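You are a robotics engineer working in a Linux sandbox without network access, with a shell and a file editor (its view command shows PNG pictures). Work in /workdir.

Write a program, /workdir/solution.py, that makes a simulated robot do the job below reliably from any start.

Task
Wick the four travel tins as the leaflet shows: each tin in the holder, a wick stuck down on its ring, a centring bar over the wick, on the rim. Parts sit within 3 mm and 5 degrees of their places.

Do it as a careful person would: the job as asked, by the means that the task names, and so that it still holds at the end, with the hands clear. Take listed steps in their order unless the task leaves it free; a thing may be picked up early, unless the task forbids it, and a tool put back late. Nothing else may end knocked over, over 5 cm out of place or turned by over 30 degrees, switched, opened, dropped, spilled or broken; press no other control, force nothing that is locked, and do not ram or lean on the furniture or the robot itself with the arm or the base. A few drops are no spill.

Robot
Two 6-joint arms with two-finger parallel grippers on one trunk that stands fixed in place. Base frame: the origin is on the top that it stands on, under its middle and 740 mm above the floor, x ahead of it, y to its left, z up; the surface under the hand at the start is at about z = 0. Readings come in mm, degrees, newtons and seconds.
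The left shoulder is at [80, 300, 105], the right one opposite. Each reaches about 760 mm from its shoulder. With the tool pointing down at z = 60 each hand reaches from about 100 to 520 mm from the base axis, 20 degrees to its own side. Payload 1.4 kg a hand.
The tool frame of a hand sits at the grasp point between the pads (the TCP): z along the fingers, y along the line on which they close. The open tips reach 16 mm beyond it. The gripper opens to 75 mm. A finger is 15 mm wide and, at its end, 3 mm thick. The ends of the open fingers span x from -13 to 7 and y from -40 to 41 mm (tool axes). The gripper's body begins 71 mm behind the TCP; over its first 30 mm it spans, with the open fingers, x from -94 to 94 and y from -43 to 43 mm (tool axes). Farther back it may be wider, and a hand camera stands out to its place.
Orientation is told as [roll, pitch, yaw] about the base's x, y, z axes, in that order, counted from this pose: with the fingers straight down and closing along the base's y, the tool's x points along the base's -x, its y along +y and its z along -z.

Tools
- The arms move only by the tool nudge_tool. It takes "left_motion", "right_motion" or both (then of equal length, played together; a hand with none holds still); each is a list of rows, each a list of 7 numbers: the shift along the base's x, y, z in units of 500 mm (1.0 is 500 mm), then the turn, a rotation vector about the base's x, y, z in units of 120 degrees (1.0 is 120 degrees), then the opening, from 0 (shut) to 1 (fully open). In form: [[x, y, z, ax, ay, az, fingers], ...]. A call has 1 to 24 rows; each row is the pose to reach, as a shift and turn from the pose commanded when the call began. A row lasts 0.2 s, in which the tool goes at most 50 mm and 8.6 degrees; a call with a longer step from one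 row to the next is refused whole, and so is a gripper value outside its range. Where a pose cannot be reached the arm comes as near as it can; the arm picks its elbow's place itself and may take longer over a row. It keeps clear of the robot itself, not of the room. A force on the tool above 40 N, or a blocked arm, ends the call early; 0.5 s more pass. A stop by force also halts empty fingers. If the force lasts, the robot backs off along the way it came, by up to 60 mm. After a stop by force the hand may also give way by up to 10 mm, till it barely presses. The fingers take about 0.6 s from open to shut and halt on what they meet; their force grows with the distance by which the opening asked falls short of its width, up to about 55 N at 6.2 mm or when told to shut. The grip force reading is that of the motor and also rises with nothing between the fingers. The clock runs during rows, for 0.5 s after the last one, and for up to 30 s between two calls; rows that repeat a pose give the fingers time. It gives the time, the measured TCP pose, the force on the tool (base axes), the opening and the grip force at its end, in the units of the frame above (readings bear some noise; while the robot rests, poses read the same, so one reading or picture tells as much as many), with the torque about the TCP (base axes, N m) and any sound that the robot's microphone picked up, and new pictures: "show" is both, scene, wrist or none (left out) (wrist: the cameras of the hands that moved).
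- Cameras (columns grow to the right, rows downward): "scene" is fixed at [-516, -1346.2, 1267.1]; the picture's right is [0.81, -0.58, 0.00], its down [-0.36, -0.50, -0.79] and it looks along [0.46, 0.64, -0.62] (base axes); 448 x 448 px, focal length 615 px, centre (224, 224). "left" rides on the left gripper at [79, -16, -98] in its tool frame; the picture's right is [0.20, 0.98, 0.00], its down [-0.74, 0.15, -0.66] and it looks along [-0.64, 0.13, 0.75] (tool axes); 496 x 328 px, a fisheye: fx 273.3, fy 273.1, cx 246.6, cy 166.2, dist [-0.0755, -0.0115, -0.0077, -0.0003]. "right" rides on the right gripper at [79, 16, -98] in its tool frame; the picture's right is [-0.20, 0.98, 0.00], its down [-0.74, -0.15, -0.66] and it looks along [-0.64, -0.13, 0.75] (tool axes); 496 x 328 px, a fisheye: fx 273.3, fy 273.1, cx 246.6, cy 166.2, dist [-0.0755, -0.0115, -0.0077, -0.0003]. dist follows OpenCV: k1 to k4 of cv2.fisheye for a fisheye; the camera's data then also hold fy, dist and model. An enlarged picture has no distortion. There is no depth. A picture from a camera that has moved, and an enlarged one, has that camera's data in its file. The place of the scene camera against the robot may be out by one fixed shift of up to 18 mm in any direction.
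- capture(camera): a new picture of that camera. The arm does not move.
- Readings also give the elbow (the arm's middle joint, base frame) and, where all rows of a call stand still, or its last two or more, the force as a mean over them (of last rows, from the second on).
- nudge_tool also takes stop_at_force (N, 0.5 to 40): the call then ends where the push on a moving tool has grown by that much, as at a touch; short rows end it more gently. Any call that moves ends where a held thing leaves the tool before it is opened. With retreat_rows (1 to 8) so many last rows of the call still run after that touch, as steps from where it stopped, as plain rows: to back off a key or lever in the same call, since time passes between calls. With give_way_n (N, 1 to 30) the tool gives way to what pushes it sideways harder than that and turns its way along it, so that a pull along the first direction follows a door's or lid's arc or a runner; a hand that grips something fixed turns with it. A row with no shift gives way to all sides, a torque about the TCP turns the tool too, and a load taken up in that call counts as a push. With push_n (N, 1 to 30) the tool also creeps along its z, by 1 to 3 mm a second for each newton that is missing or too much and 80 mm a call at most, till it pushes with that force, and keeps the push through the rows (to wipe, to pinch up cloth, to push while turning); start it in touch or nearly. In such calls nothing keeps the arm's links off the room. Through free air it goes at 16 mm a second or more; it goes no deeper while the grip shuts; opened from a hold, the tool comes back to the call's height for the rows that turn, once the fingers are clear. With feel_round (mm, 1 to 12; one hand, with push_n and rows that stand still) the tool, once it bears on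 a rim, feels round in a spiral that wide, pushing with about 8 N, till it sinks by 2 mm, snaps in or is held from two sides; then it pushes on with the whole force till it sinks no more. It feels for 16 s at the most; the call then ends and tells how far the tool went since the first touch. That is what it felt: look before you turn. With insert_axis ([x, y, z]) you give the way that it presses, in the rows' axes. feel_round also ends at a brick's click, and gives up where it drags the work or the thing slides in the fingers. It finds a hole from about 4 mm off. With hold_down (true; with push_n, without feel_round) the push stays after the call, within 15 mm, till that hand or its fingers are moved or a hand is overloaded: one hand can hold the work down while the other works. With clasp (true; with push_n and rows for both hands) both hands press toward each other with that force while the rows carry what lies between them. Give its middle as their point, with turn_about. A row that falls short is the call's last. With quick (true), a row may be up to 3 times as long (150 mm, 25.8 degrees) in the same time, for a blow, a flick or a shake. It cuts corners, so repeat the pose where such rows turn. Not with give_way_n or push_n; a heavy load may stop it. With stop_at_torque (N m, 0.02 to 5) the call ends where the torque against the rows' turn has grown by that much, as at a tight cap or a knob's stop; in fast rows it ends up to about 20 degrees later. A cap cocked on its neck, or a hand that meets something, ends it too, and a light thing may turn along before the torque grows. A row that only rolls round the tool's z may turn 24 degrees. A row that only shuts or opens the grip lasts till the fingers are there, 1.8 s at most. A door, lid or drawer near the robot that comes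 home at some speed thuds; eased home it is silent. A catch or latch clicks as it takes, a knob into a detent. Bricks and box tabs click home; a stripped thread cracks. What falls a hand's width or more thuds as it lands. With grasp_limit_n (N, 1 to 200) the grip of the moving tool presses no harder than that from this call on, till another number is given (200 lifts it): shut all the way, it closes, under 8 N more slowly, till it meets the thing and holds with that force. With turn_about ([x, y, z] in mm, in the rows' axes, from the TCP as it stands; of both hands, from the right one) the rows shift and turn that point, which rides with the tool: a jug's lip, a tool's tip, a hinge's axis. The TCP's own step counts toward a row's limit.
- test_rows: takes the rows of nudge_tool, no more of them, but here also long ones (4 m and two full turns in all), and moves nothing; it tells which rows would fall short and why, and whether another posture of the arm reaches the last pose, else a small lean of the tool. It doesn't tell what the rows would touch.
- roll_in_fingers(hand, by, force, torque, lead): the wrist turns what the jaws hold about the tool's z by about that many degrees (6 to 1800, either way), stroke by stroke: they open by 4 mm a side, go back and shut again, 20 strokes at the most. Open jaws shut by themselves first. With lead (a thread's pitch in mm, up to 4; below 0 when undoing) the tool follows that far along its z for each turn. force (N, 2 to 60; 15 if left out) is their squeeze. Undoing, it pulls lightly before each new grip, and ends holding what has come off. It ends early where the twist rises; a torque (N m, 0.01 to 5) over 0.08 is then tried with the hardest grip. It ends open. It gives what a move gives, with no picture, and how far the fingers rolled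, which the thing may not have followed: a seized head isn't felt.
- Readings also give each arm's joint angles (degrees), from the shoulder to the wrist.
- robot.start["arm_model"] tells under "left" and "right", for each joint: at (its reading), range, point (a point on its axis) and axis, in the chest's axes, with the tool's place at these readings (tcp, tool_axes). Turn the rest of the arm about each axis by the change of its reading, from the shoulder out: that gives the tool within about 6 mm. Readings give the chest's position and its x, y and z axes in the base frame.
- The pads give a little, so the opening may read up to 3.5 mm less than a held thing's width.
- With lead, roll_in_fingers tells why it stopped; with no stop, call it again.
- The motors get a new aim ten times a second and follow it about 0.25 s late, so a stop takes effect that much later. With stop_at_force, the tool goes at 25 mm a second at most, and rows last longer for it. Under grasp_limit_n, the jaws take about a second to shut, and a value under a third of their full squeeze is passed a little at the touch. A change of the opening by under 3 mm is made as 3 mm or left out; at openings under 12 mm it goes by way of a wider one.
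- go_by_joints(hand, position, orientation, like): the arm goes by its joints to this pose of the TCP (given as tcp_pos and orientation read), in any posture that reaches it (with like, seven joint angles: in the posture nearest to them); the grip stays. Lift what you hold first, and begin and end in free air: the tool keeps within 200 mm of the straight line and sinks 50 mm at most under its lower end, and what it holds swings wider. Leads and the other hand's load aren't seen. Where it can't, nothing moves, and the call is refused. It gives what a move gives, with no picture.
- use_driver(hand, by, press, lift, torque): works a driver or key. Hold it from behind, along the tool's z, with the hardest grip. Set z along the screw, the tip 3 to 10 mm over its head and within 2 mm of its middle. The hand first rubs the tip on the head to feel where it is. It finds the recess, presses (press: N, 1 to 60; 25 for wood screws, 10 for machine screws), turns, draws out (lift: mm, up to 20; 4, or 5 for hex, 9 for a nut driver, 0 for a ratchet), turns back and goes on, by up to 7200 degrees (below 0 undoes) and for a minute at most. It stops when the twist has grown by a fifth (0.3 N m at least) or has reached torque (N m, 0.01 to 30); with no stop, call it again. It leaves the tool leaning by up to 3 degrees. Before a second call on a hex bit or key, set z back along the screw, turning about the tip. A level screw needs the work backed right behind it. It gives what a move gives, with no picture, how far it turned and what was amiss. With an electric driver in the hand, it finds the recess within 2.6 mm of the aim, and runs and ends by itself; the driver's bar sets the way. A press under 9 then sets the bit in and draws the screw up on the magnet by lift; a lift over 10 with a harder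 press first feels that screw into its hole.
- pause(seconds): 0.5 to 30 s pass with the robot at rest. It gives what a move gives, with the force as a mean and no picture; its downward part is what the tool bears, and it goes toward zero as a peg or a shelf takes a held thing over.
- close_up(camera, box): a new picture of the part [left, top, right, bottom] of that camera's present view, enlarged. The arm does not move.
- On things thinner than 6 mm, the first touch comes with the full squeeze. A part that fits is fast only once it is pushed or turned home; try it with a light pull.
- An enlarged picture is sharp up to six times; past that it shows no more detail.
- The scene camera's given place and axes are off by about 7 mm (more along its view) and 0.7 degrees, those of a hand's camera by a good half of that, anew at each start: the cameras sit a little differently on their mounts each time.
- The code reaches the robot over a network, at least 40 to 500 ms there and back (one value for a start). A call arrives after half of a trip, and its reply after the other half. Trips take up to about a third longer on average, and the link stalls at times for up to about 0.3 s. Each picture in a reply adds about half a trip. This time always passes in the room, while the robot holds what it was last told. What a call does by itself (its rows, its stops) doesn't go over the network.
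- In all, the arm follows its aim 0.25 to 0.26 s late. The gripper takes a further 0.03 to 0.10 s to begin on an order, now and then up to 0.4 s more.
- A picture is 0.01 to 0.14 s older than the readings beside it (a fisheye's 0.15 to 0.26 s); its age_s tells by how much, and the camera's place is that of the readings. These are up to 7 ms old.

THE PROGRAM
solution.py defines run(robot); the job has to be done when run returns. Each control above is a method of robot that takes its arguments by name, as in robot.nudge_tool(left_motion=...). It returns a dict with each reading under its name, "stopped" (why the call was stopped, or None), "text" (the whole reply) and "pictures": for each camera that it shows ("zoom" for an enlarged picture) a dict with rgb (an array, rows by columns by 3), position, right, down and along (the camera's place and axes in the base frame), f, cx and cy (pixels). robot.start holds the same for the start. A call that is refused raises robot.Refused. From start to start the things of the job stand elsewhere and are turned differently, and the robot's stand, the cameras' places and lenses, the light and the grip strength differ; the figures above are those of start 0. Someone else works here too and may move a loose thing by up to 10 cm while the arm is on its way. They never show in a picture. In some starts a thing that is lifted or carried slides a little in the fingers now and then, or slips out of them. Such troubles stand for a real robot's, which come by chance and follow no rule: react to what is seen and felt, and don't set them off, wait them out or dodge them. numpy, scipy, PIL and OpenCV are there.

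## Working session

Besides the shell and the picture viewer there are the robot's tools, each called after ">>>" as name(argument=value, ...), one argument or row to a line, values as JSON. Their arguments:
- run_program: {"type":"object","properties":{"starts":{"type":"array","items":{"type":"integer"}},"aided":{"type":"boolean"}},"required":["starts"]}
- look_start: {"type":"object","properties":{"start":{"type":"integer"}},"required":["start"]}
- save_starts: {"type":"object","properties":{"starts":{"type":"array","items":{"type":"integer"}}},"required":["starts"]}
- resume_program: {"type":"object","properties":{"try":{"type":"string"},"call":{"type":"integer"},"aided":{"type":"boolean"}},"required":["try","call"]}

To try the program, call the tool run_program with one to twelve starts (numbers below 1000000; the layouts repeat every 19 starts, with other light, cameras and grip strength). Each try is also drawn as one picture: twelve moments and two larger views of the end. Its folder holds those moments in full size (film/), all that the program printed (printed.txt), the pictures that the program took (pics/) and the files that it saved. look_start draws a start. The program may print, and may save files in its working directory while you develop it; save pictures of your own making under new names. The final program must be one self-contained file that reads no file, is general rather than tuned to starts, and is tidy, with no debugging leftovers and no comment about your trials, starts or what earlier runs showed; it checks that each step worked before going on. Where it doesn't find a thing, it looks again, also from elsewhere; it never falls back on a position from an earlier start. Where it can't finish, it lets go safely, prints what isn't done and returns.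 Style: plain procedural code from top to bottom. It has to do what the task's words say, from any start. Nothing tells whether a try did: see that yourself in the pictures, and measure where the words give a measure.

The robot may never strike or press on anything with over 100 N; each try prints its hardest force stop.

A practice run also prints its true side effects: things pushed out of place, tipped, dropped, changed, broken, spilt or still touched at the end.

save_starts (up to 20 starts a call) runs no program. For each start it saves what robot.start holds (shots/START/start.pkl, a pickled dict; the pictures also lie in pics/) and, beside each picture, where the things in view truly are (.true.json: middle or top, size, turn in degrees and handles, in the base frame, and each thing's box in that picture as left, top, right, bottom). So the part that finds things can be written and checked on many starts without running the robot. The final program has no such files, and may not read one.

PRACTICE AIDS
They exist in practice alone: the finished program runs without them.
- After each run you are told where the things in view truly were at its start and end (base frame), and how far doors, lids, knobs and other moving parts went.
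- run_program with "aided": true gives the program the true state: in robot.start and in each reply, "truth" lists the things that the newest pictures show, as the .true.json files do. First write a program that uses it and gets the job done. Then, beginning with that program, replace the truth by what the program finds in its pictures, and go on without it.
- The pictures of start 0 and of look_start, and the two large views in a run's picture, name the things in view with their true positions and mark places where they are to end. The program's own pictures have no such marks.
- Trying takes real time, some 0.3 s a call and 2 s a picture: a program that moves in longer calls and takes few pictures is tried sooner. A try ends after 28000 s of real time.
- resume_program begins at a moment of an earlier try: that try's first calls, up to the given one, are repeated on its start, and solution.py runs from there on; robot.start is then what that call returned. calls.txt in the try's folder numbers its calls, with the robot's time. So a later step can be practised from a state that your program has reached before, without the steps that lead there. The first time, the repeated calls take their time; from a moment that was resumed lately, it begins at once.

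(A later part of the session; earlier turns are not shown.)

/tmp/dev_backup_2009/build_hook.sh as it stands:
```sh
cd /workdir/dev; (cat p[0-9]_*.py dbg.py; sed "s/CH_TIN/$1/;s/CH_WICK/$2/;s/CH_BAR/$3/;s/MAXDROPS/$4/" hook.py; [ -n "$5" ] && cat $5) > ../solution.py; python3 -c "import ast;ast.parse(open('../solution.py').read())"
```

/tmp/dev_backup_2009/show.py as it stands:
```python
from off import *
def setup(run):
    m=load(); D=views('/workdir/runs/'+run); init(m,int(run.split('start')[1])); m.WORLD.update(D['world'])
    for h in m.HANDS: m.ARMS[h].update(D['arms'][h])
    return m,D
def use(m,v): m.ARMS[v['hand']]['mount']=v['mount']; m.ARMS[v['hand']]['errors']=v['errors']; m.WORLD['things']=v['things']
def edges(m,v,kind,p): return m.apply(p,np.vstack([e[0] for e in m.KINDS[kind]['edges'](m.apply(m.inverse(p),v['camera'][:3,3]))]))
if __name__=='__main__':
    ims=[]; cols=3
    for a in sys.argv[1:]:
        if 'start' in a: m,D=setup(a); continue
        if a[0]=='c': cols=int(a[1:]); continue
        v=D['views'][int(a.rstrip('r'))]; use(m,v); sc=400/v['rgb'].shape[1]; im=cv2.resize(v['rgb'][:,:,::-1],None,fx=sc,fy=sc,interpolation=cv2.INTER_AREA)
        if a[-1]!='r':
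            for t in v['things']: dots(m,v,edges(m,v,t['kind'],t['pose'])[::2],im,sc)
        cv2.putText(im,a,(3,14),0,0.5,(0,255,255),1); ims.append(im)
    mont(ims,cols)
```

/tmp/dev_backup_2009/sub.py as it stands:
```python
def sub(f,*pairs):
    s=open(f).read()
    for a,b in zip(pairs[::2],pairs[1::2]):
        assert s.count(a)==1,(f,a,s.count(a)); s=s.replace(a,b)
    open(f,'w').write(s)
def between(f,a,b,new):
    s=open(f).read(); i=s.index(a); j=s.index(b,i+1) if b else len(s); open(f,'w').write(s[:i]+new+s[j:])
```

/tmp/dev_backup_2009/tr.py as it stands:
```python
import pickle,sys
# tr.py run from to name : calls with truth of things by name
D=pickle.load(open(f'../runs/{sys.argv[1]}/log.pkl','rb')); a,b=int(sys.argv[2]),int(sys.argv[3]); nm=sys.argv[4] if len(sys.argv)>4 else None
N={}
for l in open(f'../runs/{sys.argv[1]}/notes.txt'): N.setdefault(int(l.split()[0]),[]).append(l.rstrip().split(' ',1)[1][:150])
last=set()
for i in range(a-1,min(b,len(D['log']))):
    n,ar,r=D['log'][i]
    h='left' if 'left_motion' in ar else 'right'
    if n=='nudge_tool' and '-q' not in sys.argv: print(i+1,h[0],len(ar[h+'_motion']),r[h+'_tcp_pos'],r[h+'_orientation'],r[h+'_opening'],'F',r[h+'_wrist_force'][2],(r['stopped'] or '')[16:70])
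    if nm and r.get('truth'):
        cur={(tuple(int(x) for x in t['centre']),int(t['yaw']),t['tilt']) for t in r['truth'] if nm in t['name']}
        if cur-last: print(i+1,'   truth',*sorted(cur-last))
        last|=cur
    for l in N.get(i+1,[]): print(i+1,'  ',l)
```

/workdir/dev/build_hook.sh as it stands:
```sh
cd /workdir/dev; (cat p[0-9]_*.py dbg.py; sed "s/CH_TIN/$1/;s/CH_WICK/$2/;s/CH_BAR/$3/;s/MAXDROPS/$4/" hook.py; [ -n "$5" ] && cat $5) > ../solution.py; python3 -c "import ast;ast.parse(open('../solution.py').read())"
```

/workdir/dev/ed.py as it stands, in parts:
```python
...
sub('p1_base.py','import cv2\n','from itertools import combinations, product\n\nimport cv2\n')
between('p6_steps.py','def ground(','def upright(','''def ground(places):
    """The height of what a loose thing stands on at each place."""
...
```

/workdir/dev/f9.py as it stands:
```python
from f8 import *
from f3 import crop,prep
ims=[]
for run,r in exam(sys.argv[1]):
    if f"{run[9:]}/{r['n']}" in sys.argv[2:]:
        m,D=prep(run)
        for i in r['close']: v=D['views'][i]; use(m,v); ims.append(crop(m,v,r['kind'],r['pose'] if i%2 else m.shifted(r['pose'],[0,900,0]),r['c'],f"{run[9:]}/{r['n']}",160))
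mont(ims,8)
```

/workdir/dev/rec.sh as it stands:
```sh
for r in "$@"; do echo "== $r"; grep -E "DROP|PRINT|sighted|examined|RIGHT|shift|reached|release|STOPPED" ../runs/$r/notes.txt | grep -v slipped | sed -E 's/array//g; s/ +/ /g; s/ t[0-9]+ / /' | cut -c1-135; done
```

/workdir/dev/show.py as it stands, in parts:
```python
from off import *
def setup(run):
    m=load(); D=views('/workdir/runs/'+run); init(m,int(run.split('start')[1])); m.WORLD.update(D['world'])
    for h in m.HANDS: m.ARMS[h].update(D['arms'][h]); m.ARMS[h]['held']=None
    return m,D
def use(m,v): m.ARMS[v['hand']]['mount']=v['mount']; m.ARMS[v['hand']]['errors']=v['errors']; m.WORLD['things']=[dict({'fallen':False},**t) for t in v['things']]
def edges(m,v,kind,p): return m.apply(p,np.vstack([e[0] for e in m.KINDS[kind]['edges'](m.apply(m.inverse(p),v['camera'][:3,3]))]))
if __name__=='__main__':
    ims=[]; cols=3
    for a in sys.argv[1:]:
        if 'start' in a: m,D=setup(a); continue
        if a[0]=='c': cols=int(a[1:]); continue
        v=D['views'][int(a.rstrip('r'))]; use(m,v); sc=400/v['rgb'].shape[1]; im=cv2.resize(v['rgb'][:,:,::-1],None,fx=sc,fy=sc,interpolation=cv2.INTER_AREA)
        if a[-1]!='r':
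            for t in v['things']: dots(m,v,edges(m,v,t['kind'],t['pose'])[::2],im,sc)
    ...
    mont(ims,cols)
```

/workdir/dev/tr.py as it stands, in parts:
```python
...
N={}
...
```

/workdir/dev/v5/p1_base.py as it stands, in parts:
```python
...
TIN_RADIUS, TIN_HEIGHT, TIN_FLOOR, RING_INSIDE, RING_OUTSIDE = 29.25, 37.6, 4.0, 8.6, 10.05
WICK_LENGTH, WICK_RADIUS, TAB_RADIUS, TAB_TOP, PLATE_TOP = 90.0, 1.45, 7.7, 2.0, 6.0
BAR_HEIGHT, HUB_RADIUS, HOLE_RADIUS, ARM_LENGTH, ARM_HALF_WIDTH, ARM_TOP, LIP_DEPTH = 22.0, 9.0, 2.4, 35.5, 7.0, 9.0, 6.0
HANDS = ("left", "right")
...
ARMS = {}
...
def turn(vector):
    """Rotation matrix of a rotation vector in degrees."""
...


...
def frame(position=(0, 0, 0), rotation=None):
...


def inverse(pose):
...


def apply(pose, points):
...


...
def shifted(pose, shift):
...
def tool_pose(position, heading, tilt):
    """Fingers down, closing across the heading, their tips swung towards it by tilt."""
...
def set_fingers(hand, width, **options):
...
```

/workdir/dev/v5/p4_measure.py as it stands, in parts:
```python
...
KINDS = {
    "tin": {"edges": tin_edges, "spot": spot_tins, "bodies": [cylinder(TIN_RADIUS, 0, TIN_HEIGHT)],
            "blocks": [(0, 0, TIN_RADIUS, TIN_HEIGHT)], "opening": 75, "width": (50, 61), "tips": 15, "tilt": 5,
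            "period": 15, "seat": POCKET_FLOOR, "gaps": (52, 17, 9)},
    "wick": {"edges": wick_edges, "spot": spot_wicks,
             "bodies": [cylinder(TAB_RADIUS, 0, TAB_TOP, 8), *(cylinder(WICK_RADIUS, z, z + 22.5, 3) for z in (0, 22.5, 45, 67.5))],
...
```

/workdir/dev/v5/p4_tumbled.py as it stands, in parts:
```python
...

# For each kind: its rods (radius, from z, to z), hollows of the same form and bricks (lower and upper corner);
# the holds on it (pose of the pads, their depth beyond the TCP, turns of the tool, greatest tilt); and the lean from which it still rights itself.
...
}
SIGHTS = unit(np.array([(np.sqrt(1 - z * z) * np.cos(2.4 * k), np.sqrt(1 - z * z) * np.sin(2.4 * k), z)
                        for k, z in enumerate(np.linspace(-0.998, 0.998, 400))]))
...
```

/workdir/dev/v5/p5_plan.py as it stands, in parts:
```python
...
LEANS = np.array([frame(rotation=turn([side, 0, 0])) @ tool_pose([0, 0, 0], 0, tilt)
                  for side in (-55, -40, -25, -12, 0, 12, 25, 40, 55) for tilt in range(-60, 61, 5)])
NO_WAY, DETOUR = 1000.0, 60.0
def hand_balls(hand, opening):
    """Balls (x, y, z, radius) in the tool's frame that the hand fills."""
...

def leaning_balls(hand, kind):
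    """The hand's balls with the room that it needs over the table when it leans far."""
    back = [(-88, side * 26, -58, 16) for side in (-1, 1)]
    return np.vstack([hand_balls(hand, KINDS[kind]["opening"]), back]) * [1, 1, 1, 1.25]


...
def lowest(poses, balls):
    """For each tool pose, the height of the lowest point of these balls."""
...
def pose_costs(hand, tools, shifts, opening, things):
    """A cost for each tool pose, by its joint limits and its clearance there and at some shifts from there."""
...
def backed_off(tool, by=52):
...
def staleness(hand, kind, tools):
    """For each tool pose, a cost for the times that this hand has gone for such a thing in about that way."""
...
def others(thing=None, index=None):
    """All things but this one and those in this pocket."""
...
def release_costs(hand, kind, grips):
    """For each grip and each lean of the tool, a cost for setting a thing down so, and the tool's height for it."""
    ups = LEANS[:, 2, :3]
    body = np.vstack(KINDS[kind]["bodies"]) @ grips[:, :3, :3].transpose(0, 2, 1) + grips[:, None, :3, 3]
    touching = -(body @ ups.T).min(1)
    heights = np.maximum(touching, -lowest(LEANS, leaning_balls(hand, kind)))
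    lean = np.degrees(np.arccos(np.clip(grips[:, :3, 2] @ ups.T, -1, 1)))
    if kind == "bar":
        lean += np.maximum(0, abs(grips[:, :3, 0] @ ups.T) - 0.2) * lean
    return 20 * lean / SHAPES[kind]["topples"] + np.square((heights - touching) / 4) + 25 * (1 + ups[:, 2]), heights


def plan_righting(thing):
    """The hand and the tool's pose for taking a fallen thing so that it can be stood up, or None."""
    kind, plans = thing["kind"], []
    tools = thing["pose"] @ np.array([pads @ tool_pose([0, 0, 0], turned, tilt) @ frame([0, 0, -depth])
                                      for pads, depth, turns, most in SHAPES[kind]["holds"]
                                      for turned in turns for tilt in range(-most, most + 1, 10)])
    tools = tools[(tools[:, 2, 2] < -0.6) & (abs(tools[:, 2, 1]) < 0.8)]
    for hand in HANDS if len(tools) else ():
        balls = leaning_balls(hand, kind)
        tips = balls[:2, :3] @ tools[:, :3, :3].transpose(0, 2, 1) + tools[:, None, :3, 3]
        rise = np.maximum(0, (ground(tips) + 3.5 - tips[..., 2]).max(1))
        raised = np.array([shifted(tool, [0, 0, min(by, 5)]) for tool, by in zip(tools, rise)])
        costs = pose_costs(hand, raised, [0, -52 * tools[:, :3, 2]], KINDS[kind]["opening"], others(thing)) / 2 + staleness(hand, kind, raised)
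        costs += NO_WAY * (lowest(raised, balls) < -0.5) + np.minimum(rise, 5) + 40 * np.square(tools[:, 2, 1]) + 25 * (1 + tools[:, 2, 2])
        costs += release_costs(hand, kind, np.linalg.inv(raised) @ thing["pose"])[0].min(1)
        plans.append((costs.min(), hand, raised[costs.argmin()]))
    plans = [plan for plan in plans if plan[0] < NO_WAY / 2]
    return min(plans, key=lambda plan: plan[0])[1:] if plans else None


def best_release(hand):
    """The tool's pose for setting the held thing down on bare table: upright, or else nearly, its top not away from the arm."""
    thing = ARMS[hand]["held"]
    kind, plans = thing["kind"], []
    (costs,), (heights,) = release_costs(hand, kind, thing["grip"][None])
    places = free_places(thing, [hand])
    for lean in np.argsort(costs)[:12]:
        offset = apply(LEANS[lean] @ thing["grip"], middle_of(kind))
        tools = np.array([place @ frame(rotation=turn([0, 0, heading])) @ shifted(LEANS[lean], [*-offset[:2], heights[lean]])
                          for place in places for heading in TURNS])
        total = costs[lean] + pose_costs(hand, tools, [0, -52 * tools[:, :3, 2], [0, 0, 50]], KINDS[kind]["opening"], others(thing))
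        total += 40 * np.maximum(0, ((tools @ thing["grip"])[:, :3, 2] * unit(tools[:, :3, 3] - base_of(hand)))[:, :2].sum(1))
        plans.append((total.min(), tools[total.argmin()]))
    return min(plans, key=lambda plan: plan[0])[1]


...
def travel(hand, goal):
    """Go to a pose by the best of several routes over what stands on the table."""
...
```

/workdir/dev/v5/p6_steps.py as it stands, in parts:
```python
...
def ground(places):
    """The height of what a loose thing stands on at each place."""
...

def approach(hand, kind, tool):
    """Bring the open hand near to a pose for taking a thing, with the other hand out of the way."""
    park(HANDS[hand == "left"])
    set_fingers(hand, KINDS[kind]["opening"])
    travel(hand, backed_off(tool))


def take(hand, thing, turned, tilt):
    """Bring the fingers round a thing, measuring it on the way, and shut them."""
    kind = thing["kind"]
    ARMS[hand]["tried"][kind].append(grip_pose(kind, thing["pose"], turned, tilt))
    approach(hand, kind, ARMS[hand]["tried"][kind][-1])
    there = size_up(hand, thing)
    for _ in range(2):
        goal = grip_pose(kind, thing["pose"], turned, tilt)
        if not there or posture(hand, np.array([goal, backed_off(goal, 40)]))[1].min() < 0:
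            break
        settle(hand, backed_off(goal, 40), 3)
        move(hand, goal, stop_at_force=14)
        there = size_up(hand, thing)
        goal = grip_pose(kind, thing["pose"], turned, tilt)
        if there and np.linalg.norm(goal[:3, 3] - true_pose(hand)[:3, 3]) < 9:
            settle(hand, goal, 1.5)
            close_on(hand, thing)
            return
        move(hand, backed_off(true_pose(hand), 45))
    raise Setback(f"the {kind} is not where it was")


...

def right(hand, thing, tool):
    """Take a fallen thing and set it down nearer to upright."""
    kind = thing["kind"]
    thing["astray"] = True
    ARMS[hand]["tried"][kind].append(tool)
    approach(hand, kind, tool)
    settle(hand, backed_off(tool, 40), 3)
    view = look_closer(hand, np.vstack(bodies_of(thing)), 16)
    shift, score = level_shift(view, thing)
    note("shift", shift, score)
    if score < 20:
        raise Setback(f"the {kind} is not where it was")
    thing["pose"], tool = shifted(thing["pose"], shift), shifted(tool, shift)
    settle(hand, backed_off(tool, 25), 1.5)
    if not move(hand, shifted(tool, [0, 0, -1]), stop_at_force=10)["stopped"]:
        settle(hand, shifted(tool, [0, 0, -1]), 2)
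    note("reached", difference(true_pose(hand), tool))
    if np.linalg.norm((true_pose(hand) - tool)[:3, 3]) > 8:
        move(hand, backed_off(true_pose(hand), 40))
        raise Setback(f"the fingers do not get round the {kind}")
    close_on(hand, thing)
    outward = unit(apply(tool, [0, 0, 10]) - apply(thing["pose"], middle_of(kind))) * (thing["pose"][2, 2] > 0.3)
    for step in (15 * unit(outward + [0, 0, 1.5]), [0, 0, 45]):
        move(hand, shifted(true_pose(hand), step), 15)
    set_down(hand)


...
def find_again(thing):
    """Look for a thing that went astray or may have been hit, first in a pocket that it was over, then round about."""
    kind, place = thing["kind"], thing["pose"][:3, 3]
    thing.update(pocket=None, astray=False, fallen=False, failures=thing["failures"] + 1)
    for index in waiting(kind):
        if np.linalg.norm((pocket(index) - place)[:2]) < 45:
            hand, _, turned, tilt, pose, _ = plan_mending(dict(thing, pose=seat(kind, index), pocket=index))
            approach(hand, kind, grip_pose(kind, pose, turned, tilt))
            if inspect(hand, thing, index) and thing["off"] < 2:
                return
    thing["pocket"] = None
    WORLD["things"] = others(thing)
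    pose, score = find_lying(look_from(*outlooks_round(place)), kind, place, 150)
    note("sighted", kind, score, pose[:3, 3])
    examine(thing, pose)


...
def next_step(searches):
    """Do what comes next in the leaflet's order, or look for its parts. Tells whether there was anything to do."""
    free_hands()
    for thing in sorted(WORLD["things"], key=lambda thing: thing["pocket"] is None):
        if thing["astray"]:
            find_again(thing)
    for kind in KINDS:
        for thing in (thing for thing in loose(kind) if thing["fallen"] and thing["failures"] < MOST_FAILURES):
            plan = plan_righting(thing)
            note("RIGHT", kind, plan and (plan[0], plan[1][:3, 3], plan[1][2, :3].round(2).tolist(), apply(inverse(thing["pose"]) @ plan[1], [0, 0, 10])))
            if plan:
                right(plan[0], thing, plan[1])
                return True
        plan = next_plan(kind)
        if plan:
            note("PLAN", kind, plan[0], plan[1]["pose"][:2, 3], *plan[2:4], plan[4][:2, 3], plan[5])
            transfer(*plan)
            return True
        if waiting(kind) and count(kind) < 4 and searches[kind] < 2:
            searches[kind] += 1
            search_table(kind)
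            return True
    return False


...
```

```bash
cd /workdir/dev; export OMP_NUM_THREADS=1 OPENBLAS_NUM_THREADS=1; python3 - <<'EOF'
from sub import *
between('p4_tumbled.py','# For each kind: its rods','SIGHTS =','''# For each kind: its rods (radius, from z, to z), hollows of the same form, bricks (lower and upper corner) and points of its core;
# the holds on it (pose of the pads, their depth beyond the TCP, turns of the tool, least and greatest tilt) and the openings for them;
# and the lean from which it still rights itself.
SHAPES = {
    "tin": {"rods": [(TIN_RADIUS, 0, TIN_HEIGHT)], "hollows": [(TIN_RADIUS - 1.5, TIN_FLOOR, 60), (RING_INSIDE + 0.7, TIN_FLOOR, 60)],
            "bricks": [], "core": np.zeros((0, 3)),
            "holds": [(frame([0, 0, z]), depth, range(0, 360, 15), 0, 180) for z, depth in ((20, 5), (25, 9))],
            "openings": (75,), "topples": 35},
    "wick": {"rods": [(TAB_RADIUS, 0.5, 1.5), (WICK_RADIUS, TAB_TOP, WICK_LENGTH)], "hollows": [],
             "bricks": [], "core": np.linspace([0, 0, 8], [0, 0, 86], 9),
             "holds": [(frame([0, 0, z]), 11, range(0, 360, 15), 0, 140) for z in (35, 52, 70)],
             "openings": (24, 13), "topples": 10},
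    "bar": {"rods": [(HUB_RADIUS, LIP_DEPTH, BAR_HEIGHT)], "hollows": [(HOLE_RADIUS, BAR_HEIGHT, 60), (6.3, LIP_DEPTH, LIP_DEPTH)],
            "bricks": [((-ARM_LENGTH, -ARM_HALF_WIDTH, LIP_DEPTH), (ARM_LENGTH, ARM_HALF_WIDTH, ARM_TOP)),
                       *(((x, -ARM_HALF_WIDTH, 0), (x + 3, ARM_HALF_WIDTH, ARM_TOP)) for x in (-ARM_LENGTH, ARM_LENGTH - 3))],
            "core": np.linspace([-32, 0, 7.5], [32, 0, 7.5], 9),
            "holds": [(frame([0, 0, 18]), 11, (90, 270), 0, 70), (frame([0, 0, 19.5]), 11, (90, 270), 80, 110),
                      (frame([0, 0, 14], turn([90, 0, 0])), 12, (0, 180), 0, 180),
                      *((frame([x, 0, z]), 10, (0, 180), 0, 180) for x, z in ((0, 11), (-27, 7), (27, 7)))],
            "openings": (36, 26), "topples": 20},
}
''')
f='p5_plan.py'
sub(f,'''def leaning_balls(hand, kind):''','def leaning_balls(hand, opening):',
'''hand_balls(hand, KINDS[kind]["opening"]), back''','hand_balls(hand, opening), back',
'''-lowest(LEANS, leaning_balls(hand, kind)))''','''-lowest(LEANS, leaning_balls(hand, KINDS[kind]["opening"])))''')
between(f,'def plan_righting','def best_release','''def plan_righting(thing):
    """The hand, its opening and the tool's pose for taking a fallen thing so that it can be stood up, or None."""
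    kind, plans = thing["kind"], []
    tools = thing["pose"] @ np.array([pads @ tool_pose([0, 0, 0], turned, sign * tilt) @ frame([0, 0, -depth])
                                      for pads, depth, turns, least, most in SHAPES[kind]["holds"]
                                      for turned in turns for tilt in range(least, most + 1, 10) for sign in (-1, 1)])
    tools = tools[(tools[:, 2, 2] < -0.6) & (abs(tools[:, 2, 1]) < 0.8)]
    for hand, opening in product(HANDS if len(tools) else (), SHAPES[kind]["openings"]):
        balls = leaning_balls(hand, opening)
        tips = balls[:2, :3] @ tools[:, :3, :3].transpose(0, 2, 1) + tools[:, None, :3, 3]
        rise = np.maximum(0, (ground(tips) + 3.5 - tips[..., 2]).max(1))
        raised = np.array([shifted(tool, [0, 0, min(by, 5)]) for tool, by in zip(tools, rise)])
        costs = pose_costs(hand, raised, [0, -52 * tools[:, :3, 2]], opening, others(thing)) / 2 + staleness(hand, kind, raised)
        costs += NO_WAY * (lowest(raised, balls) < -0.5) + np.minimum(rise, 5) + 40 * np.square(tools[:, 2, 1]) + 25 * (1 + tools[:, 2, 2])
        costs += release_costs(hand, kind, np.linalg.inv(raised) @ thing["pose"])[0].min(1) + 3 * (KINDS[kind]["opening"] - opening)
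        plans.append((costs.min(), hand, opening, raised[costs.argmin()]))
    plans = [plan for plan in plans if plan[0] < NO_WAY / 2]
    return min(plans, key=lambda plan: plan[0])[1:] if plans else None


''')
f='p6_steps.py'
sub(f,'''def approach(hand, kind, tool):''','def approach(hand, opening, tool):',
'''    set_fingers(hand, KINDS[kind]["opening"])
    travel(hand, backed_off(tool))''','''    set_fingers(hand, opening)
    travel(hand, backed_off(tool))''',
'approach(hand, kind, ARMS[hand]["tried"][kind][-1])','approach(hand, KINDS[kind]["opening"], ARMS[hand]["tried"][kind][-1])',
'def right(hand, thing, tool):','def right(thing, hand, opening, tool):',
'approach(hand, kind, tool)\n','approach(hand, opening, tool)\n',
'approach(hand, kind, grip_pose','approach(hand, KINDS[kind]["opening"], grip_pose',
'right(plan[0], thing, plan[1])','right(thing, *plan)',
'''(plan[0], plan[1][:3, 3], plan[1][2, :3].round(2).tolist(), apply(inverse(thing["pose"]) @ plan[1], [0, 0, 10]))''','''(*plan[:2], plan[2][:3, 3], plan[2][2, :3].round(2).tolist(), apply(inverse(thing["pose"]) @ plan[2], [0, 0, 10]))''')
EOF
python3 c19.py barwick
```

```text
('bar', 90) 53 of 56 no plan: [(2, [-59.0, -108.0]), (3, [61.0, -122.0]), (4, [63.0, -75.0])]
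('bar', 180) 55 of 56 no plan: [(3, [-59.0, -108.0])]
('wick', 94) 54 of 56 no plan: [(1, [58.0, 45.0]), (2, [152.0, -75.0])]
```

```bash
cd /workdir/dev; sh build_hook.sh 0.1 0.4 0.4 4
```

```text
(no output)
```

>>> run_program(
  starts=[126,127,128,129,130,131,132,133],
  aided=true,
)

```text
start 126: the program ran to its end; ended at 745 s after 570 calls; force stops 0; side effects: none; picture: runs/024_start126/film.png
truly, at the start (base frame, mm): travel tin middle [165.0, -90.0, 19.0], turned 109.0 degrees; tabbed wick middle [447.0, -181.0, 51.0], turned 81.0 degrees; centring bar middle [244.0, -482.0, 11.0], turned -27.0 degrees; travel tin middle [277.0, 123.0, 19.0], turned -67.0 degrees; tabbed wick middle [440.0, -229.0, 51.0], turned 81.0 degrees; centring bar middle [331.0, -552.0, 11.0], turned -102.0 degrees; travel tin middle [427.0, 67.0, 19.0], turned -178.0 degrees; tabbed wick middle [432.0, -276.0, 51.0], turned 81.0 degrees; centring bar middle [213.0, -211.0, 11.0], turned 164.0 degrees; travel tin middle [288.0, 242.0, 19.0], turned 150.0 degrees; tabbed wick middle [425.0, -323.0, 51.0], turned 81.0 degrees; centring bar middle [557.0, -468.0, 11.0], turned 148.0 degrees; wick spool middle [630.0, 325.0, 40.0], turned 90.0 degrees; wick plate middle [431.0, -251.0, 3.0], turned -99.0 degrees; lid carton middle [630.0, -655.0, 40.0], turned -97.0 degrees; leaflet middle [618.0, -194.0, 133.0], turned -90.0 degrees
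truly, at the end (base frame, mm): travel tin middle [321.0, -310.0, 25.0], turned 64.0 degrees; tabbed wick middle [319.0, -310.0, 55.0], turned 81.0 degrees; centring bar middle [320.0, -310.0, 48.0], turned -179.0 degrees; travel tin middle [320.0, -220.0, 25.0], turned -98.0 degrees; tabbed wick middle [320.0, -38.0, 55.0], turned 81.0 degrees; centring bar middle [320.0, -131.0, 48.0], turned 0.0 degrees; travel tin middle [319.0, -130.0, 25.0], turned 167.0 degrees; tabbed wick middle [320.0, -221.0, 55.0], turned 49.0 degrees; centring bar middle [321.0, -221.0, 48.0], turned -180.0 degrees; travel tin middle [320.0, -39.0, 25.0], turned 105.0 degrees; tabbed wick middle [319.0, -130.0, 55.0], turned 151.0 degrees; centring bar middle [320.0, -39.0, 48.0], turned -180.0 degrees; wick plate middle [431.0, -253.0, 3.0], turned -99.0 degrees
570 All four tins are wicked.
clock 745.1 calls 570 views 147 cpu 116

start 127: the program ran to its end; ended at 1499 s after 815 calls; force stops 0; side effects: none; picture: runs/024_start127/film.png
truly, at the start (base frame, mm): travel tin middle [180.0, -175.0, 19.0], turned -79.0 degrees; tabbed wick middle [465.0, -254.0, 51.0], turned 87.0 degrees; centring bar middle [467.0, -485.0, 11.0], turned 86.0 degrees; travel tin middle [202.0, -76.0, 19.0], turned -31.0 degrees; tabbed wick middle [462.0, -302.0, 51.0], turned 87.0 degrees; centring bar middle [311.0, -577.0, 11.0], turned -144.0 degrees; travel tin middle [224.0, 132.0, 19.0], turned 78.0 degrees; tabbed wick middle [460.0, -350.0, 51.0], turned 87.0 degrees; travel tin middle [434.0, 95.0, 19.0], turned 131.0 degrees; tabbed wick middle [457.0, -398.0, 51.0], turned 87.0 degrees; centring bar middle [240.0, -691.0, 11.0], turned 55.0 degrees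; wick plate middle [456.0, -326.0, 3.0], turned -93.0 degrees; leaflet middle [616.0, -291.0, 133.0], turned -89.0 degrees; wick spool middle [630.0, 225.0, 40.0], turned 90.0 degrees; mould tube middle [340.0, 710.0, 45.0], turned 90.0 degrees
truly, at the end (base frame, mm): travel tin middle [320.0, -231.0, 25.0], turned -64.0 degrees; tabbed wick middle [321.0, -320.0, 55.0], turned 72.0 degrees; centring bar middle [322.0, -354.0, 25.0], turned -165.0 degrees; travel tin middle [319.0, -319.0, 25.0], turned -105.0 degrees; tabbed wick middle [319.0, -230.0, 55.0], turned 168.0 degrees; centring bar middle [320.0, -409.0, 48.0], turned 180.0 degrees; travel tin middle [320.0, -410.0, 25.0], turned -12.0 degrees; tabbed wick middle [319.0, -139.0, 55.0], turned -177.0 degrees; centring bar middle [320.0, -231.0, 48.0], turned 179.0 degrees; travel tin middle [320.0, -139.0, 25.0], turned 102.0 degrees; tabbed wick middle [320.0, -409.0, 55.0], turned 122.0 degrees; centring bar middle [320.0, -140.0, 48.0], turned 180.0 degrees; mould tube middle [340.0, 710.0, 45.0], turned 90.0 degrees; mould tube middle [340.0, 780.0, 45.0], turned 90.0 degrees; mould tube middle [408.0, 745.0, 45.0], turned 90.0 degrees; wick plate middle [456.0, -327.0, 3.0], turned -93.0 degrees
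358 Trying again: the bar is not where it was.
383 Trying again: the bar is not where it was.
408 Trying again: the bar is not where it was.
433 Trying again: the bar is not where it was.
458 Trying again: the bar is not where it was.
459 Trying again: a place cannot be seen from enough sides.
538 Trying again: the bar is not where it was.
563 Trying again: the bar is not where it was.
588 Trying again: the bar is not where it was.
613 Trying again: the bar is not where it was.
639 Trying again: the bar is not where it was.
664 Trying again: the bar is not where it was.
689 Trying again: the bar is not where it was.
715 Trying again: the bar is not where it was.
740 Trying again: the bar is not where it was.
765 Trying again: the bar is not where it was.
815 Not done: pocket 2 has no bar.
clock 1498.6 calls 815 views 275 cpu 305

start 128: the program ran to its end; ended at 1329 s after 826 calls; force stops 0; side effects: none; picture: runs/024_start128/film.png
truly, at the start (base frame, mm): travel tin middle [525.0, 177.0, 19.0], turned -66.0 degrees; tabbed wick middle [455.0, -91.0, 51.0], turned 78.0 degrees; centring bar middle [206.0, -150.0, 11.0], turned -14.0 degrees; travel tin middle [347.0, 184.0, 19.0], turned 27.0 degrees; tabbed wick middle [445.0, -138.0, 51.0], turned 78.0 degrees; centring bar middle [493.0, -484.0, 11.0], turned -83.0 degrees; travel tin middle [134.0, -54.0, 19.0], turned -39.0 degrees; tabbed wick middle [434.0, -185.0, 51.0], turned 78.0 degrees; centring bar middle [234.0, -417.0, 11.0], turned 95.0 degrees; travel tin middle [446.0, 17.0, 19.0], turned -1.0 degrees; tabbed wick middle [424.0, -231.0, 51.0], turned 78.0 degrees; centring bar middle [300.0, -577.0, 11.0], turned -177.0 degrees; wick plate middle [434.0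, -160.0, 3.0], turned -102.0 degrees; leaflet middle [613.0, -192.0, 133.0], turned -90.0 degrees; wick spool middle [630.0, 325.0, 40.0], turned 90.0 degrees; lid carton middle [630.0, -655.0, 40.0], turned -97.0 degrees
truly, at the end (base frame, mm): travel tin middle [320.0, -129.0, 25.0], turned -111.0 degrees; tabbed wick middle [319.0, -131.0, 55.0], turned -150.0 degrees; centring bar middle [319.0, -130.0, 48.0], turned 0.0 degrees; travel tin middle [319.0, -40.0, 25.0], turned -5.0 degrees; tabbed wick middle [319.0, -40.0, 55.0], turned 71.0 degrees; centring bar middle [321.0, -220.0, 48.0], turned -180.0 degrees; travel tin middle [320.0, -309.0, 25.0], turned -114.0 degrees; tabbed wick middle [322.0, -220.0, 55.0], turned 44.0 degrees; centring bar middle [319.0, -40.0, 48.0], turned 180.0 degrees; travel tin middle [320.0, -220.0, 25.0], turned -1.0 degrees; tabbed wick middle [319.0, -310.0, 55.0], turned 84.0 degrees; centring bar middle [319.0, -310.0, 48.0], turned -180.0 degrees
779 Trying again: the bar is not where it was.
826 All four tins are wicked.
clock 1328.7 calls 826 views 210 cpu 196

start 129: the program ran to its end; ended at 1051 s after 581 calls; force stops 0; side effects: none; picture: runs/024_start129/film.png
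truly, at the start (base frame, mm): travel tin middle [179.0, 20.0, 19.0], turned -140.0 degrees; tabbed wick middle [467.0, -52.0, 51.0], turned 91.0 degrees; centring bar middle [404.0, -396.0, 11.0], turned 30.0 degrees; travel tin middle [289.0, 97.0, 19.0], turned -139.0 degrees; tabbed wick middle [468.0, -100.0, 51.0], turned 91.0 degrees; centring bar middle [173.0, -269.0, 11.0], turned -158.0 degrees; travel tin middle [311.0, 247.0, 19.0], turned -83.0 degrees; tabbed wick middle [469.0, -148.0, 51.0], turned 91.0 degrees; centring bar middle [515.0, -536.0, 11.0], turned -87.0 degrees; travel tin middle [450.0, 47.0, 19.0], turned -124.0 degrees; tabbed wick middle [470.0, -196.0, 51.0], turned 91.0 degrees; centring bar middle [361.0, -476.0, 11.0], turned -143.0 degrees; wick plate middle [464.0, -124.0, 3.0], turned -89.0 degrees; leaflet middle [615.0, -183.0, 133.0], turned -91.0 degrees; wick spool middle [630.0, 325.0, 40.0], turned 90.0 degrees; lid carton middle [630.0, -655.0, 40.0], turned -97.0 degrees
truly, at the end (base frame, mm): travel tin middle [320.0, -220.0, 25.0], turned 173.0 degrees; tabbed wick middle [319.0, -40.0, 55.0], turned 72.0 degrees; centring bar middle [319.0, -220.0, 48.0], turned 0.0 degrees; travel tin middle [320.0, -310.0, 25.0], turned 158.0 degrees; tabbed wick middle [319.0, -310.0, 55.0], turned 42.0 degrees; centring bar middle [320.0, -41.0, 48.0], turned 180.0 degrees; travel tin middle [319.0, -40.0, 25.0], turned -115.0 degrees; tabbed wick middle [319.0, -131.0, 55.0], turned 57.0 degrees; centring bar middle [374.0, 15.0, 13.0], turned 90.0 degrees; travel tin middle [319.0, -130.0, 25.0], turned -172.0 degrees; centring bar middle [319.0, -310.0, 48.0], turned 180.0 degrees
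581 Not done: pocket 3 has no bar.
clock 1050.9 calls 581 views 151 cpu 130

start 130: the program ran to its end; ended at 875 s after 592 calls; force stops 0; side effects: none; picture: runs/024_start130/film.png
truly, at the start (base frame, mm): travel tin middle [203.0, -185.0, 19.0], turned -21.0 degrees; tabbed wick middle [423.0, -24.0, 51.0], turned 90.0 degrees; centring bar middle [431.0, -298.0, 11.0], turned -98.0 degrees; travel tin middle [349.0, 119.0, 19.0], turned 144.0 degrees; tabbed wick middle [423.0, -72.0, 51.0], turned 90.0 degrees; centring bar middle [377.0, -505.0, 11.0], turned -102.0 degrees; travel tin middle [240.0, 214.0, 19.0], turned -101.0 degrees; tabbed wick middle [424.0, -120.0, 51.0], turned 90.0 degrees; centring bar middle [277.0, -669.0, 11.0], turned 87.0 degrees; travel tin middle [326.0, 264.0, 19.0], turned 83.0 degrees; tabbed wick middle [424.0, -168.0, 51.0], turned 90.0 degrees; centring bar middle [500.0, -537.0, 11.0], turned 91.0 degrees; wick plate middle [419.0, -96.0, 3.0], turned -90.0 degrees; wick spool middle [630.0, 325.0, 40.0], turned 90.0 degrees; leaflet middle [601.0, -60.0, 133.0], turned -90.0 degrees; lid carton middle [630.0, -655.0, 40.0], turned -97.0 degrees
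truly, at the end (base frame, mm): travel tin middle [319.0, -310.0, 25.0], turned -47.0 degrees; tabbed wick middle [321.0, -41.0, 55.0], turned 95.0 degrees; centring bar middle [319.0, -41.0, 48.0], turned -180.0 degrees; travel tin middle [320.0, -220.0, 25.0], turned 58.0 degrees; tabbed wick middle [320.0, -129.0, 55.0], turned 62.0 degrees; centring bar middle [321.0, -129.0, 48.0], turned 0.0 degrees; travel tin middle [320.0, -41.0, 25.0], turned -137.0 degrees; tabbed wick middle [319.0, -310.0, 55.0], turned 48.0 degrees; centring bar middle [320.0, -221.0, 48.0], turned 180.0 degrees; travel tin middle [320.0, -129.0, 25.0], turned 27.0 degrees; tabbed wick middle [320.0, -220.0, 55.0], turned 62.0 degrees; centring bar middle [319.0, -309.0, 48.0], turned -180.0 degrees
592 All four tins are wicked.
clock 874.7 calls 592 views 159 cpu 140

start 131: the program ran to its end; ended at 1297 s after 749 calls; force stops 0; side effects: none; picture: runs/024_start131/film.png
truly, at the start (base frame, mm): travel tin middle [293.0, 99.0, 19.0], turned -134.0 degrees; tabbed wick middle [438.0, -40.0, 51.0], turned 94.0 degrees; centring bar middle [377.0, -505.0, 11.0], turned 102.0 degrees; travel tin middle [211.0, 222.0, 19.0], turned 94.0 degrees; tabbed wick middle [441.0, -88.0, 51.0], turned 94.0 degrees; centring bar middle [442.0, -580.0, 11.0], turned 80.0 degrees; travel tin middle [185.0, -76.0, 19.0], turned 68.0 degrees; tabbed wick middle [445.0, -136.0, 51.0], turned 94.0 degrees; centring bar middle [612.0, -412.0, 11.0], turned 135.0 degrees; travel tin middle [409.0, 134.0, 19.0], turned 12.0 degrees; tabbed wick middle [449.0, -184.0, 51.0], turned 94.0 degrees; centring bar middle [383.0, -378.0, 11.0], turned 48.0 degrees; wick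 plate middle [438.0, -113.0, 3.0], turned -86.0 degrees; wick spool middle [630.0, 325.0, 40.0], turned 90.0 degrees; leaflet middle [602.0, -147.0, 133.0], turned -91.0 degrees; lid carton middle [630.0, -655.0, 40.0], turned -97.0 degrees
truly, at the end (base frame, mm): travel tin middle [321.0, -310.0, 25.0], turned 138.0 degrees; centring bar middle [319.0, -129.0, 48.0], turned -180.0 degrees; travel tin middle [319.0, -40.0, 25.0], turned 33.0 degrees; tabbed wick middle [319.0, -221.0, 55.0], turned 44.0 degrees; centring bar middle [319.0, -221.0, 48.0], turned 179.0 degrees; travel tin middle [319.0, -221.0, 25.0], turned 22.0 degrees; tabbed wick middle [319.0, -310.0, 55.0], turned -168.0 degrees; centring bar middle [318.0, -39.0, 48.0], turned 180.0 degrees; travel tin middle [320.0, -130.0, 25.0], turned 71.0 degrees; tabbed wick middle [318.0, -40.0, 55.0], turned 64.0 degrees; centring bar middle [320.0, -310.0, 48.0], turned 0.0 degrees; mould tube middle [340.0, 810.0, 45.0], turned 90.0 degrees; mould tube middle [408.0, 845.0, 45.0], turned 90.0 degrees
749 All four tins are wicked.
clock 1296.8 calls 749 views 191 cpu 174

start 132: the program ran to its end; ended at 1254 s after 653 calls; force stops 0; side effects: none; picture: runs/024_start132/film.png
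truly, at the start (base frame, mm): travel tin middle [309.0, 90.0, 19.0], turned -68.0 degrees; tabbed wick middle [465.0, -205.0, 51.0], turned 80.0 degrees; centring bar middle [515.0, -545.0, 11.0], turned 66.0 degrees; travel tin middle [205.0, -92.0, 19.0], turned -24.0 degrees; tabbed wick middle [456.0, -253.0, 51.0], turned 80.0 degrees; centring bar middle [403.0, -567.0, 11.0], turned 139.0 degrees; travel tin middle [130.0, 64.0, 19.0], turned 84.0 degrees; tabbed wick middle [448.0, -300.0, 51.0], turned 80.0 degrees; centring bar middle [204.0, -187.0, 11.0], turned -124.0 degrees; travel tin middle [439.0, 89.0, 19.0], turned 119.0 degrees; tabbed wick middle [439.0, -347.0, 51.0], turned 80.0 degrees; centring bar middle [580.0, -454.0, 11.0], turned 40.0 degrees; wick plate middle [447.0, -275.0, 3.0], turned -100.0 degrees; leaflet middle [615.0, -177.0, 133.0], turned -89.0 degrees; wick spool middle [630.0, 325.0, 40.0], turned 90.0 degrees; lid carton middle [630.0, -655.0, 40.0], turned -97.0 degrees
truly, at the end (base frame, mm): travel tin middle [320.0, -310.0, 25.0], turned -128.0 degrees; tabbed wick middle [319.0, -310.0, 55.0], turned 5.0 degrees; centring bar middle [320.0, -40.0, 48.0], turned -180.0 degrees; travel tin middle [319.0, -130.0, 25.0], turned -53.0 degrees; tabbed wick middle [321.0, -39.0, 55.0], turned 76.0 degrees; centring bar middle [321.0, -220.0, 48.0], turned -180.0 degrees; travel tin middle [321.0, -220.0, 25.0], turned 39.0 degrees; tabbed wick middle [319.0, -130.0, 55.0], turned 172.0 degrees; centring bar middle [318.0, -130.0, 48.0], turned -180.0 degrees; travel tin middle [320.0, -39.0, 25.0], turned 89.0 degrees; tabbed wick middle [321.0, -220.0, 55.0], turned 170.0 degrees; centring bar middle [319.0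, -309.0, 48.0], turned -2.0 degrees; wick plate middle [446.0, -275.0, 3.0], turned -100.0 degrees
233 Trying again: the fingers missed the wick.
653 All four tins are wicked.
clock 1254.2 calls 653 views 169 cpu 145

start 133: the program ran to its end; ended at 1289 s after 723 calls; force stops 0; side effects: none; picture: runs/024_start133/film.png
truly, at the start (base frame, mm): travel tin middle [214.0, 223.0, 19.0], turned -63.0 degrees; tabbed wick middle [441.0, -93.0, 51.0], turned 92.0 degrees; centring bar middle [459.0, -623.0, 11.0], turned 170.0 degrees; travel tin middle [413.0, 194.0, 19.0], turned -127.0 degrees; tabbed wick middle [442.0, -141.0, 51.0], turned 92.0 degrees; centring bar middle [238.0, -425.0, 11.0], turned 106.0 degrees; travel tin middle [340.0, 74.0, 19.0], turned -80.0 degrees; tabbed wick middle [444.0, -189.0, 51.0], turned 92.0 degrees; centring bar middle [336.0, -545.0, 11.0], turned 11.0 degrees; travel tin middle [149.0, -71.0, 19.0], turned 65.0 degrees; tabbed wick middle [445.0, -237.0, 51.0], turned 92.0 degrees; centring bar middle [397.0, -415.0, 11.0], turned -85.0 degrees; wick plate middle [438.0, -166.0, 3.0], turned -88.0 degrees; leaflet middle [585.0, -175.0, 133.0], turned -90.0 degrees; wick spool middle [630.0, 325.0, 40.0], turned 90.0 degrees; lid carton middle [630.0, -655.0, 40.0], turned -97.0 degrees
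truly, at the end (base frame, mm): travel tin middle [319.0, -40.0, 25.0], turned -107.0 degrees; tabbed wick middle [319.0, -130.0, 55.0], turned 64.0 degrees; centring bar middle [321.0, -311.0, 48.0], turned -180.0 degrees; travel tin middle [319.0, -130.0, 25.0], turned -167.0 degrees; tabbed wick middle [319.0, -39.0, 55.0], turned -156.0 degrees; centring bar middle [320.0, -129.0, 48.0], turned -180.0 degrees; travel tin middle [321.0, -220.0, 25.0], turned -110.0 degrees; tabbed wick middle [320.0, -311.0, 55.0], turned 30.0 degrees; centring bar middle [480.0, -206.0, 11.0], turned 88.0 degrees; travel tin middle [320.0, -311.0, 25.0], turned -11.0 degrees; tabbed wick middle [321.0, -220.0, 55.0], turned 106.0 degrees; centring bar middle [321.0, -222.0, 48.0], turned 0.0 degrees; mould tube middle [340.0, 810.0, 45.0], turned 90.0 degrees; mould tube middle [340.0, 880.0, 45.0], turned 90.0 degrees; mould tube middle [408.0, 845.0, 45.0], turned 90.0 degrees
284 Trying again: the wick is not where it was.
311 Trying again: the wick is not where it was.
723 Not done: pocket 4 has no bar.
clock 1288.9 calls 723 views 189 cpu 189
```

```bash
cd /workdir/dev; sh rec.sh 024_start127 | grep -A14 "DROP bar" | head -32; sh rec.sh 024_start129 | tail -12;  sh rec.sh 024_start133 | tail -30; python3 f8.py 024_start127; python3 f8.py 024_start129; python3 f8.py 024_start133
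```

```text
325 v89 DROP bar 11
345 v94 sighted bar 12.12 [ 308.1 -337.8 26.8]
354 v98 examined bar 91.18 [ 309.3 -338.2 26.1] 93.22 4.45
354 v98 RIGHT bar ('right', 36, ([ 313.1, -356. , 35.9]), [-0.12, 0.08, -0.99], ([-0. , 1. , 19.3]))
358 v99 shift [-0.8 -1.5 0. ] -29.77
358 v99 PRINT Trying again: the bar is not where it was.
370 v104 sighted bar 32.72 [ 308.5 -339.1 26.8]
379 v108 examined bar 89.05 [ 308.8 -338.2 26. ] 91.04 4.11
379 v108 RIGHT bar ('right', 36, ([ 312.7, -355.6, 36.5]), [-0.16, 0.07, -0.99], ([ 0. , 1. , 19.3]))
383 v109 shift [-0.8 -1.5 0. ] -34.13
383 v109 PRINT Trying again: the bar is not where it was.
395 v114 sighted bar 31.64 [ 309.1 -338.7 27.5]
404 v118 examined bar 86.35 [ 308.9 -337.8 26.3] 92.90 4.62
404 v118 RIGHT bar ('right', 36, ([ 312.7, -355.5, 36.2]), [-0.12, 0.08, -0.99], ([ 0. , 1. , 19.3]))
408 v119 shift [-0.8 -1.5 0. ] -35.60
340 v97 examined wick 126.61 [ 217.3 -541.8 2.2] 1.68 1.20
454 v119 DROP bar 11
477 v125 sighted bar 64.16 [363.7 15.2 20.6]
489 v129 examined bar 151.72 [363.5 15.1 21.1] 131.23 14.75
489 v129 RIGHT bar None
501 v131 DROP bar 1
525 v137 sighted bar 133.96 [ 175.2 -259.6 3.2]
535 v141 examined bar 177.86 [ 176.5 -263.6 2.6] 1.28 0.39
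535 v141 RIGHT bar None
561 v146 RIGHT bar None
578 v150 RIGHT bar None
581 v150 PRINT Not done: pocket 3 has no bar.
342 v105 shift [1.5 0. 0. ] 90.05
349 v105 reached [ 2.2 -1.1 1.8 -0.3 -0.7 -0. ]
352 v105 release [356.2 301.6 79.3] [-0.0, -0.0, 1.0] [-0.34, 0.0, -0.94]
368 v109 sighted wick 123.53 [360.6 301.4 1.3]
377 v113 examined wick 133.46 [360.4 300.7 1. ] 0.59 0.36
521 v140 DROP bar 13
547 v145 sighted bar 27.24 [ 447.3 -198.2 6. ]
558 v149 examined bar 112.05 [ 460.2 -201. 17.5] 162.00 4.06
558 v149 RIGHT bar None
571 v151 DROP bar 10
585 v155 sighted bar 101.13 [ 411.2 -290.8 13.3]
594 v159 examined bar 211.04 [ 410.9 -290.4 12.4] 93.14 6.84
594 v159 RIGHT bar None
594 v159 RIGHT bar ('right', 36, ([ 396.4, -292.3, 23.6]), [-0.05, 0.05, -1.0], ([-0.3, 2. , 14. ]))
598 v160 shift [0.8 1.5 0. ] 216.22
600 v160 reached [-0.3 0.8 -2.1 0.1 0.2 0. ]
603 v160 release [ 162.6 -573.2 27.4] [-0.53, -0.22, 0.82] [-0.24, -0.82, -0.52]
622 v164 sighted bar 164.46 [ 153.3 -586.2 11.6]
633 v168 examined bar 215.44 [ 152.8 -586.6 12. ] 84.84 4.48
633 v168 RIGHT bar None
633 v168 RIGHT bar ('right', 36, ([ 134.9, -600.2, 23.6]), [0.42, -0.08, -0.9], ([-0. , 0.9, 18.5]))
637 v169 shift [1.5 0.8 0. ] 216.61
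639 v169 reached [ 0.3 -1. 1.1 -0.3 0.1 0.3]
642 v169 release [ 161.7 -571.8 33.6] [-0.26, -0.08, 0.96] [-0.75, 0.21, -0.63]
660 v173 sighted bar 180.71 [ 163.9 -580.7 2.8]
670 v177 examined bar 222.35 [ 163.6 -581.1 3.6] 1.84 1.60
670 v177 RIGHT bar None
696 v183 RIGHT bar None
720 v188 RIGHT bar None
723 v188 PRINT Not done: pocket 4 has no bar.
127/354 bar t90>93 d1 s91 | 127/379 bar t90>91 d1 s89 | 127/404 bar t90>93 d1 s86 | 127/429 bar t90>93 d2 s85 | 127/455 bar t0>47 d5 s13 | 127/534 bar t90>92 d2 s87 | 127/559 bar t90>92 d1 s83 | 127/584 bar t90>93 d1 s92 | 127/609 bar t90>90 d1 s89 | 127/635 bar t90>93 d1 s87 | 127/660 bar t90>93 d1 s92 | 127/685 bar t90>92 d1 s93 | 127/711 bar t90>93 d1 s92 | 127/736 bar t90>93 d1 s89 | 127/761 bar t90>93 d1 s92 | 127/787 bar t90>93 d1 s90 | 129/240 wick t0>0 d1 s84 | 129/302 wick t54>54 d2 s100 | 129/340 wick t0>2 d3 s127 | 129/489 bar t133>131 d1 s152 | 129/535 bar t0>1 d3 s178 | 133/206 wick t79>79 d1 s101 | 133/243 wick t0>0 d3 s130 | 133/280 wick t55>54 d1 s59 | 133/302 wick t55>54 d1 s60 | 133/334 wick t55>54 d1 s60 | 133/377 wick t0>1 d1 s133 | 133/558 bar t0>162 d4 s112 | 133/594 bar t96>93 d3 s211 | 133/633 bar t90>85 d4 s215 | 133/670 bar t0>2 d4 s222 | 
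```

```bash
cd /workdir/dev; python3 f9.py 024 127/354 129/489 133/558 133/280; python3 tr.py 024_start133 545 560 'centring bar' -q | tail -5
```

```text
545    truth ((320, -129, 48), -180, 0) ((397, -415, 11), -85, 0) ((459, -623, 11), 170, 0) ((480, -206, 11), 88, 0)
547    v145 t971 sighted bar 27.24 [ 447.3 -198.2    6. ]
558    v149 t995 examined bar 112.05 [ 460.2 -201.    17.5] 162.00 4.06
558    v149 t995 RIGHT bar None
558    v149 t995 PLAN bar right [ 380. -408.] 180 6 [ 305. -215.] 1
```

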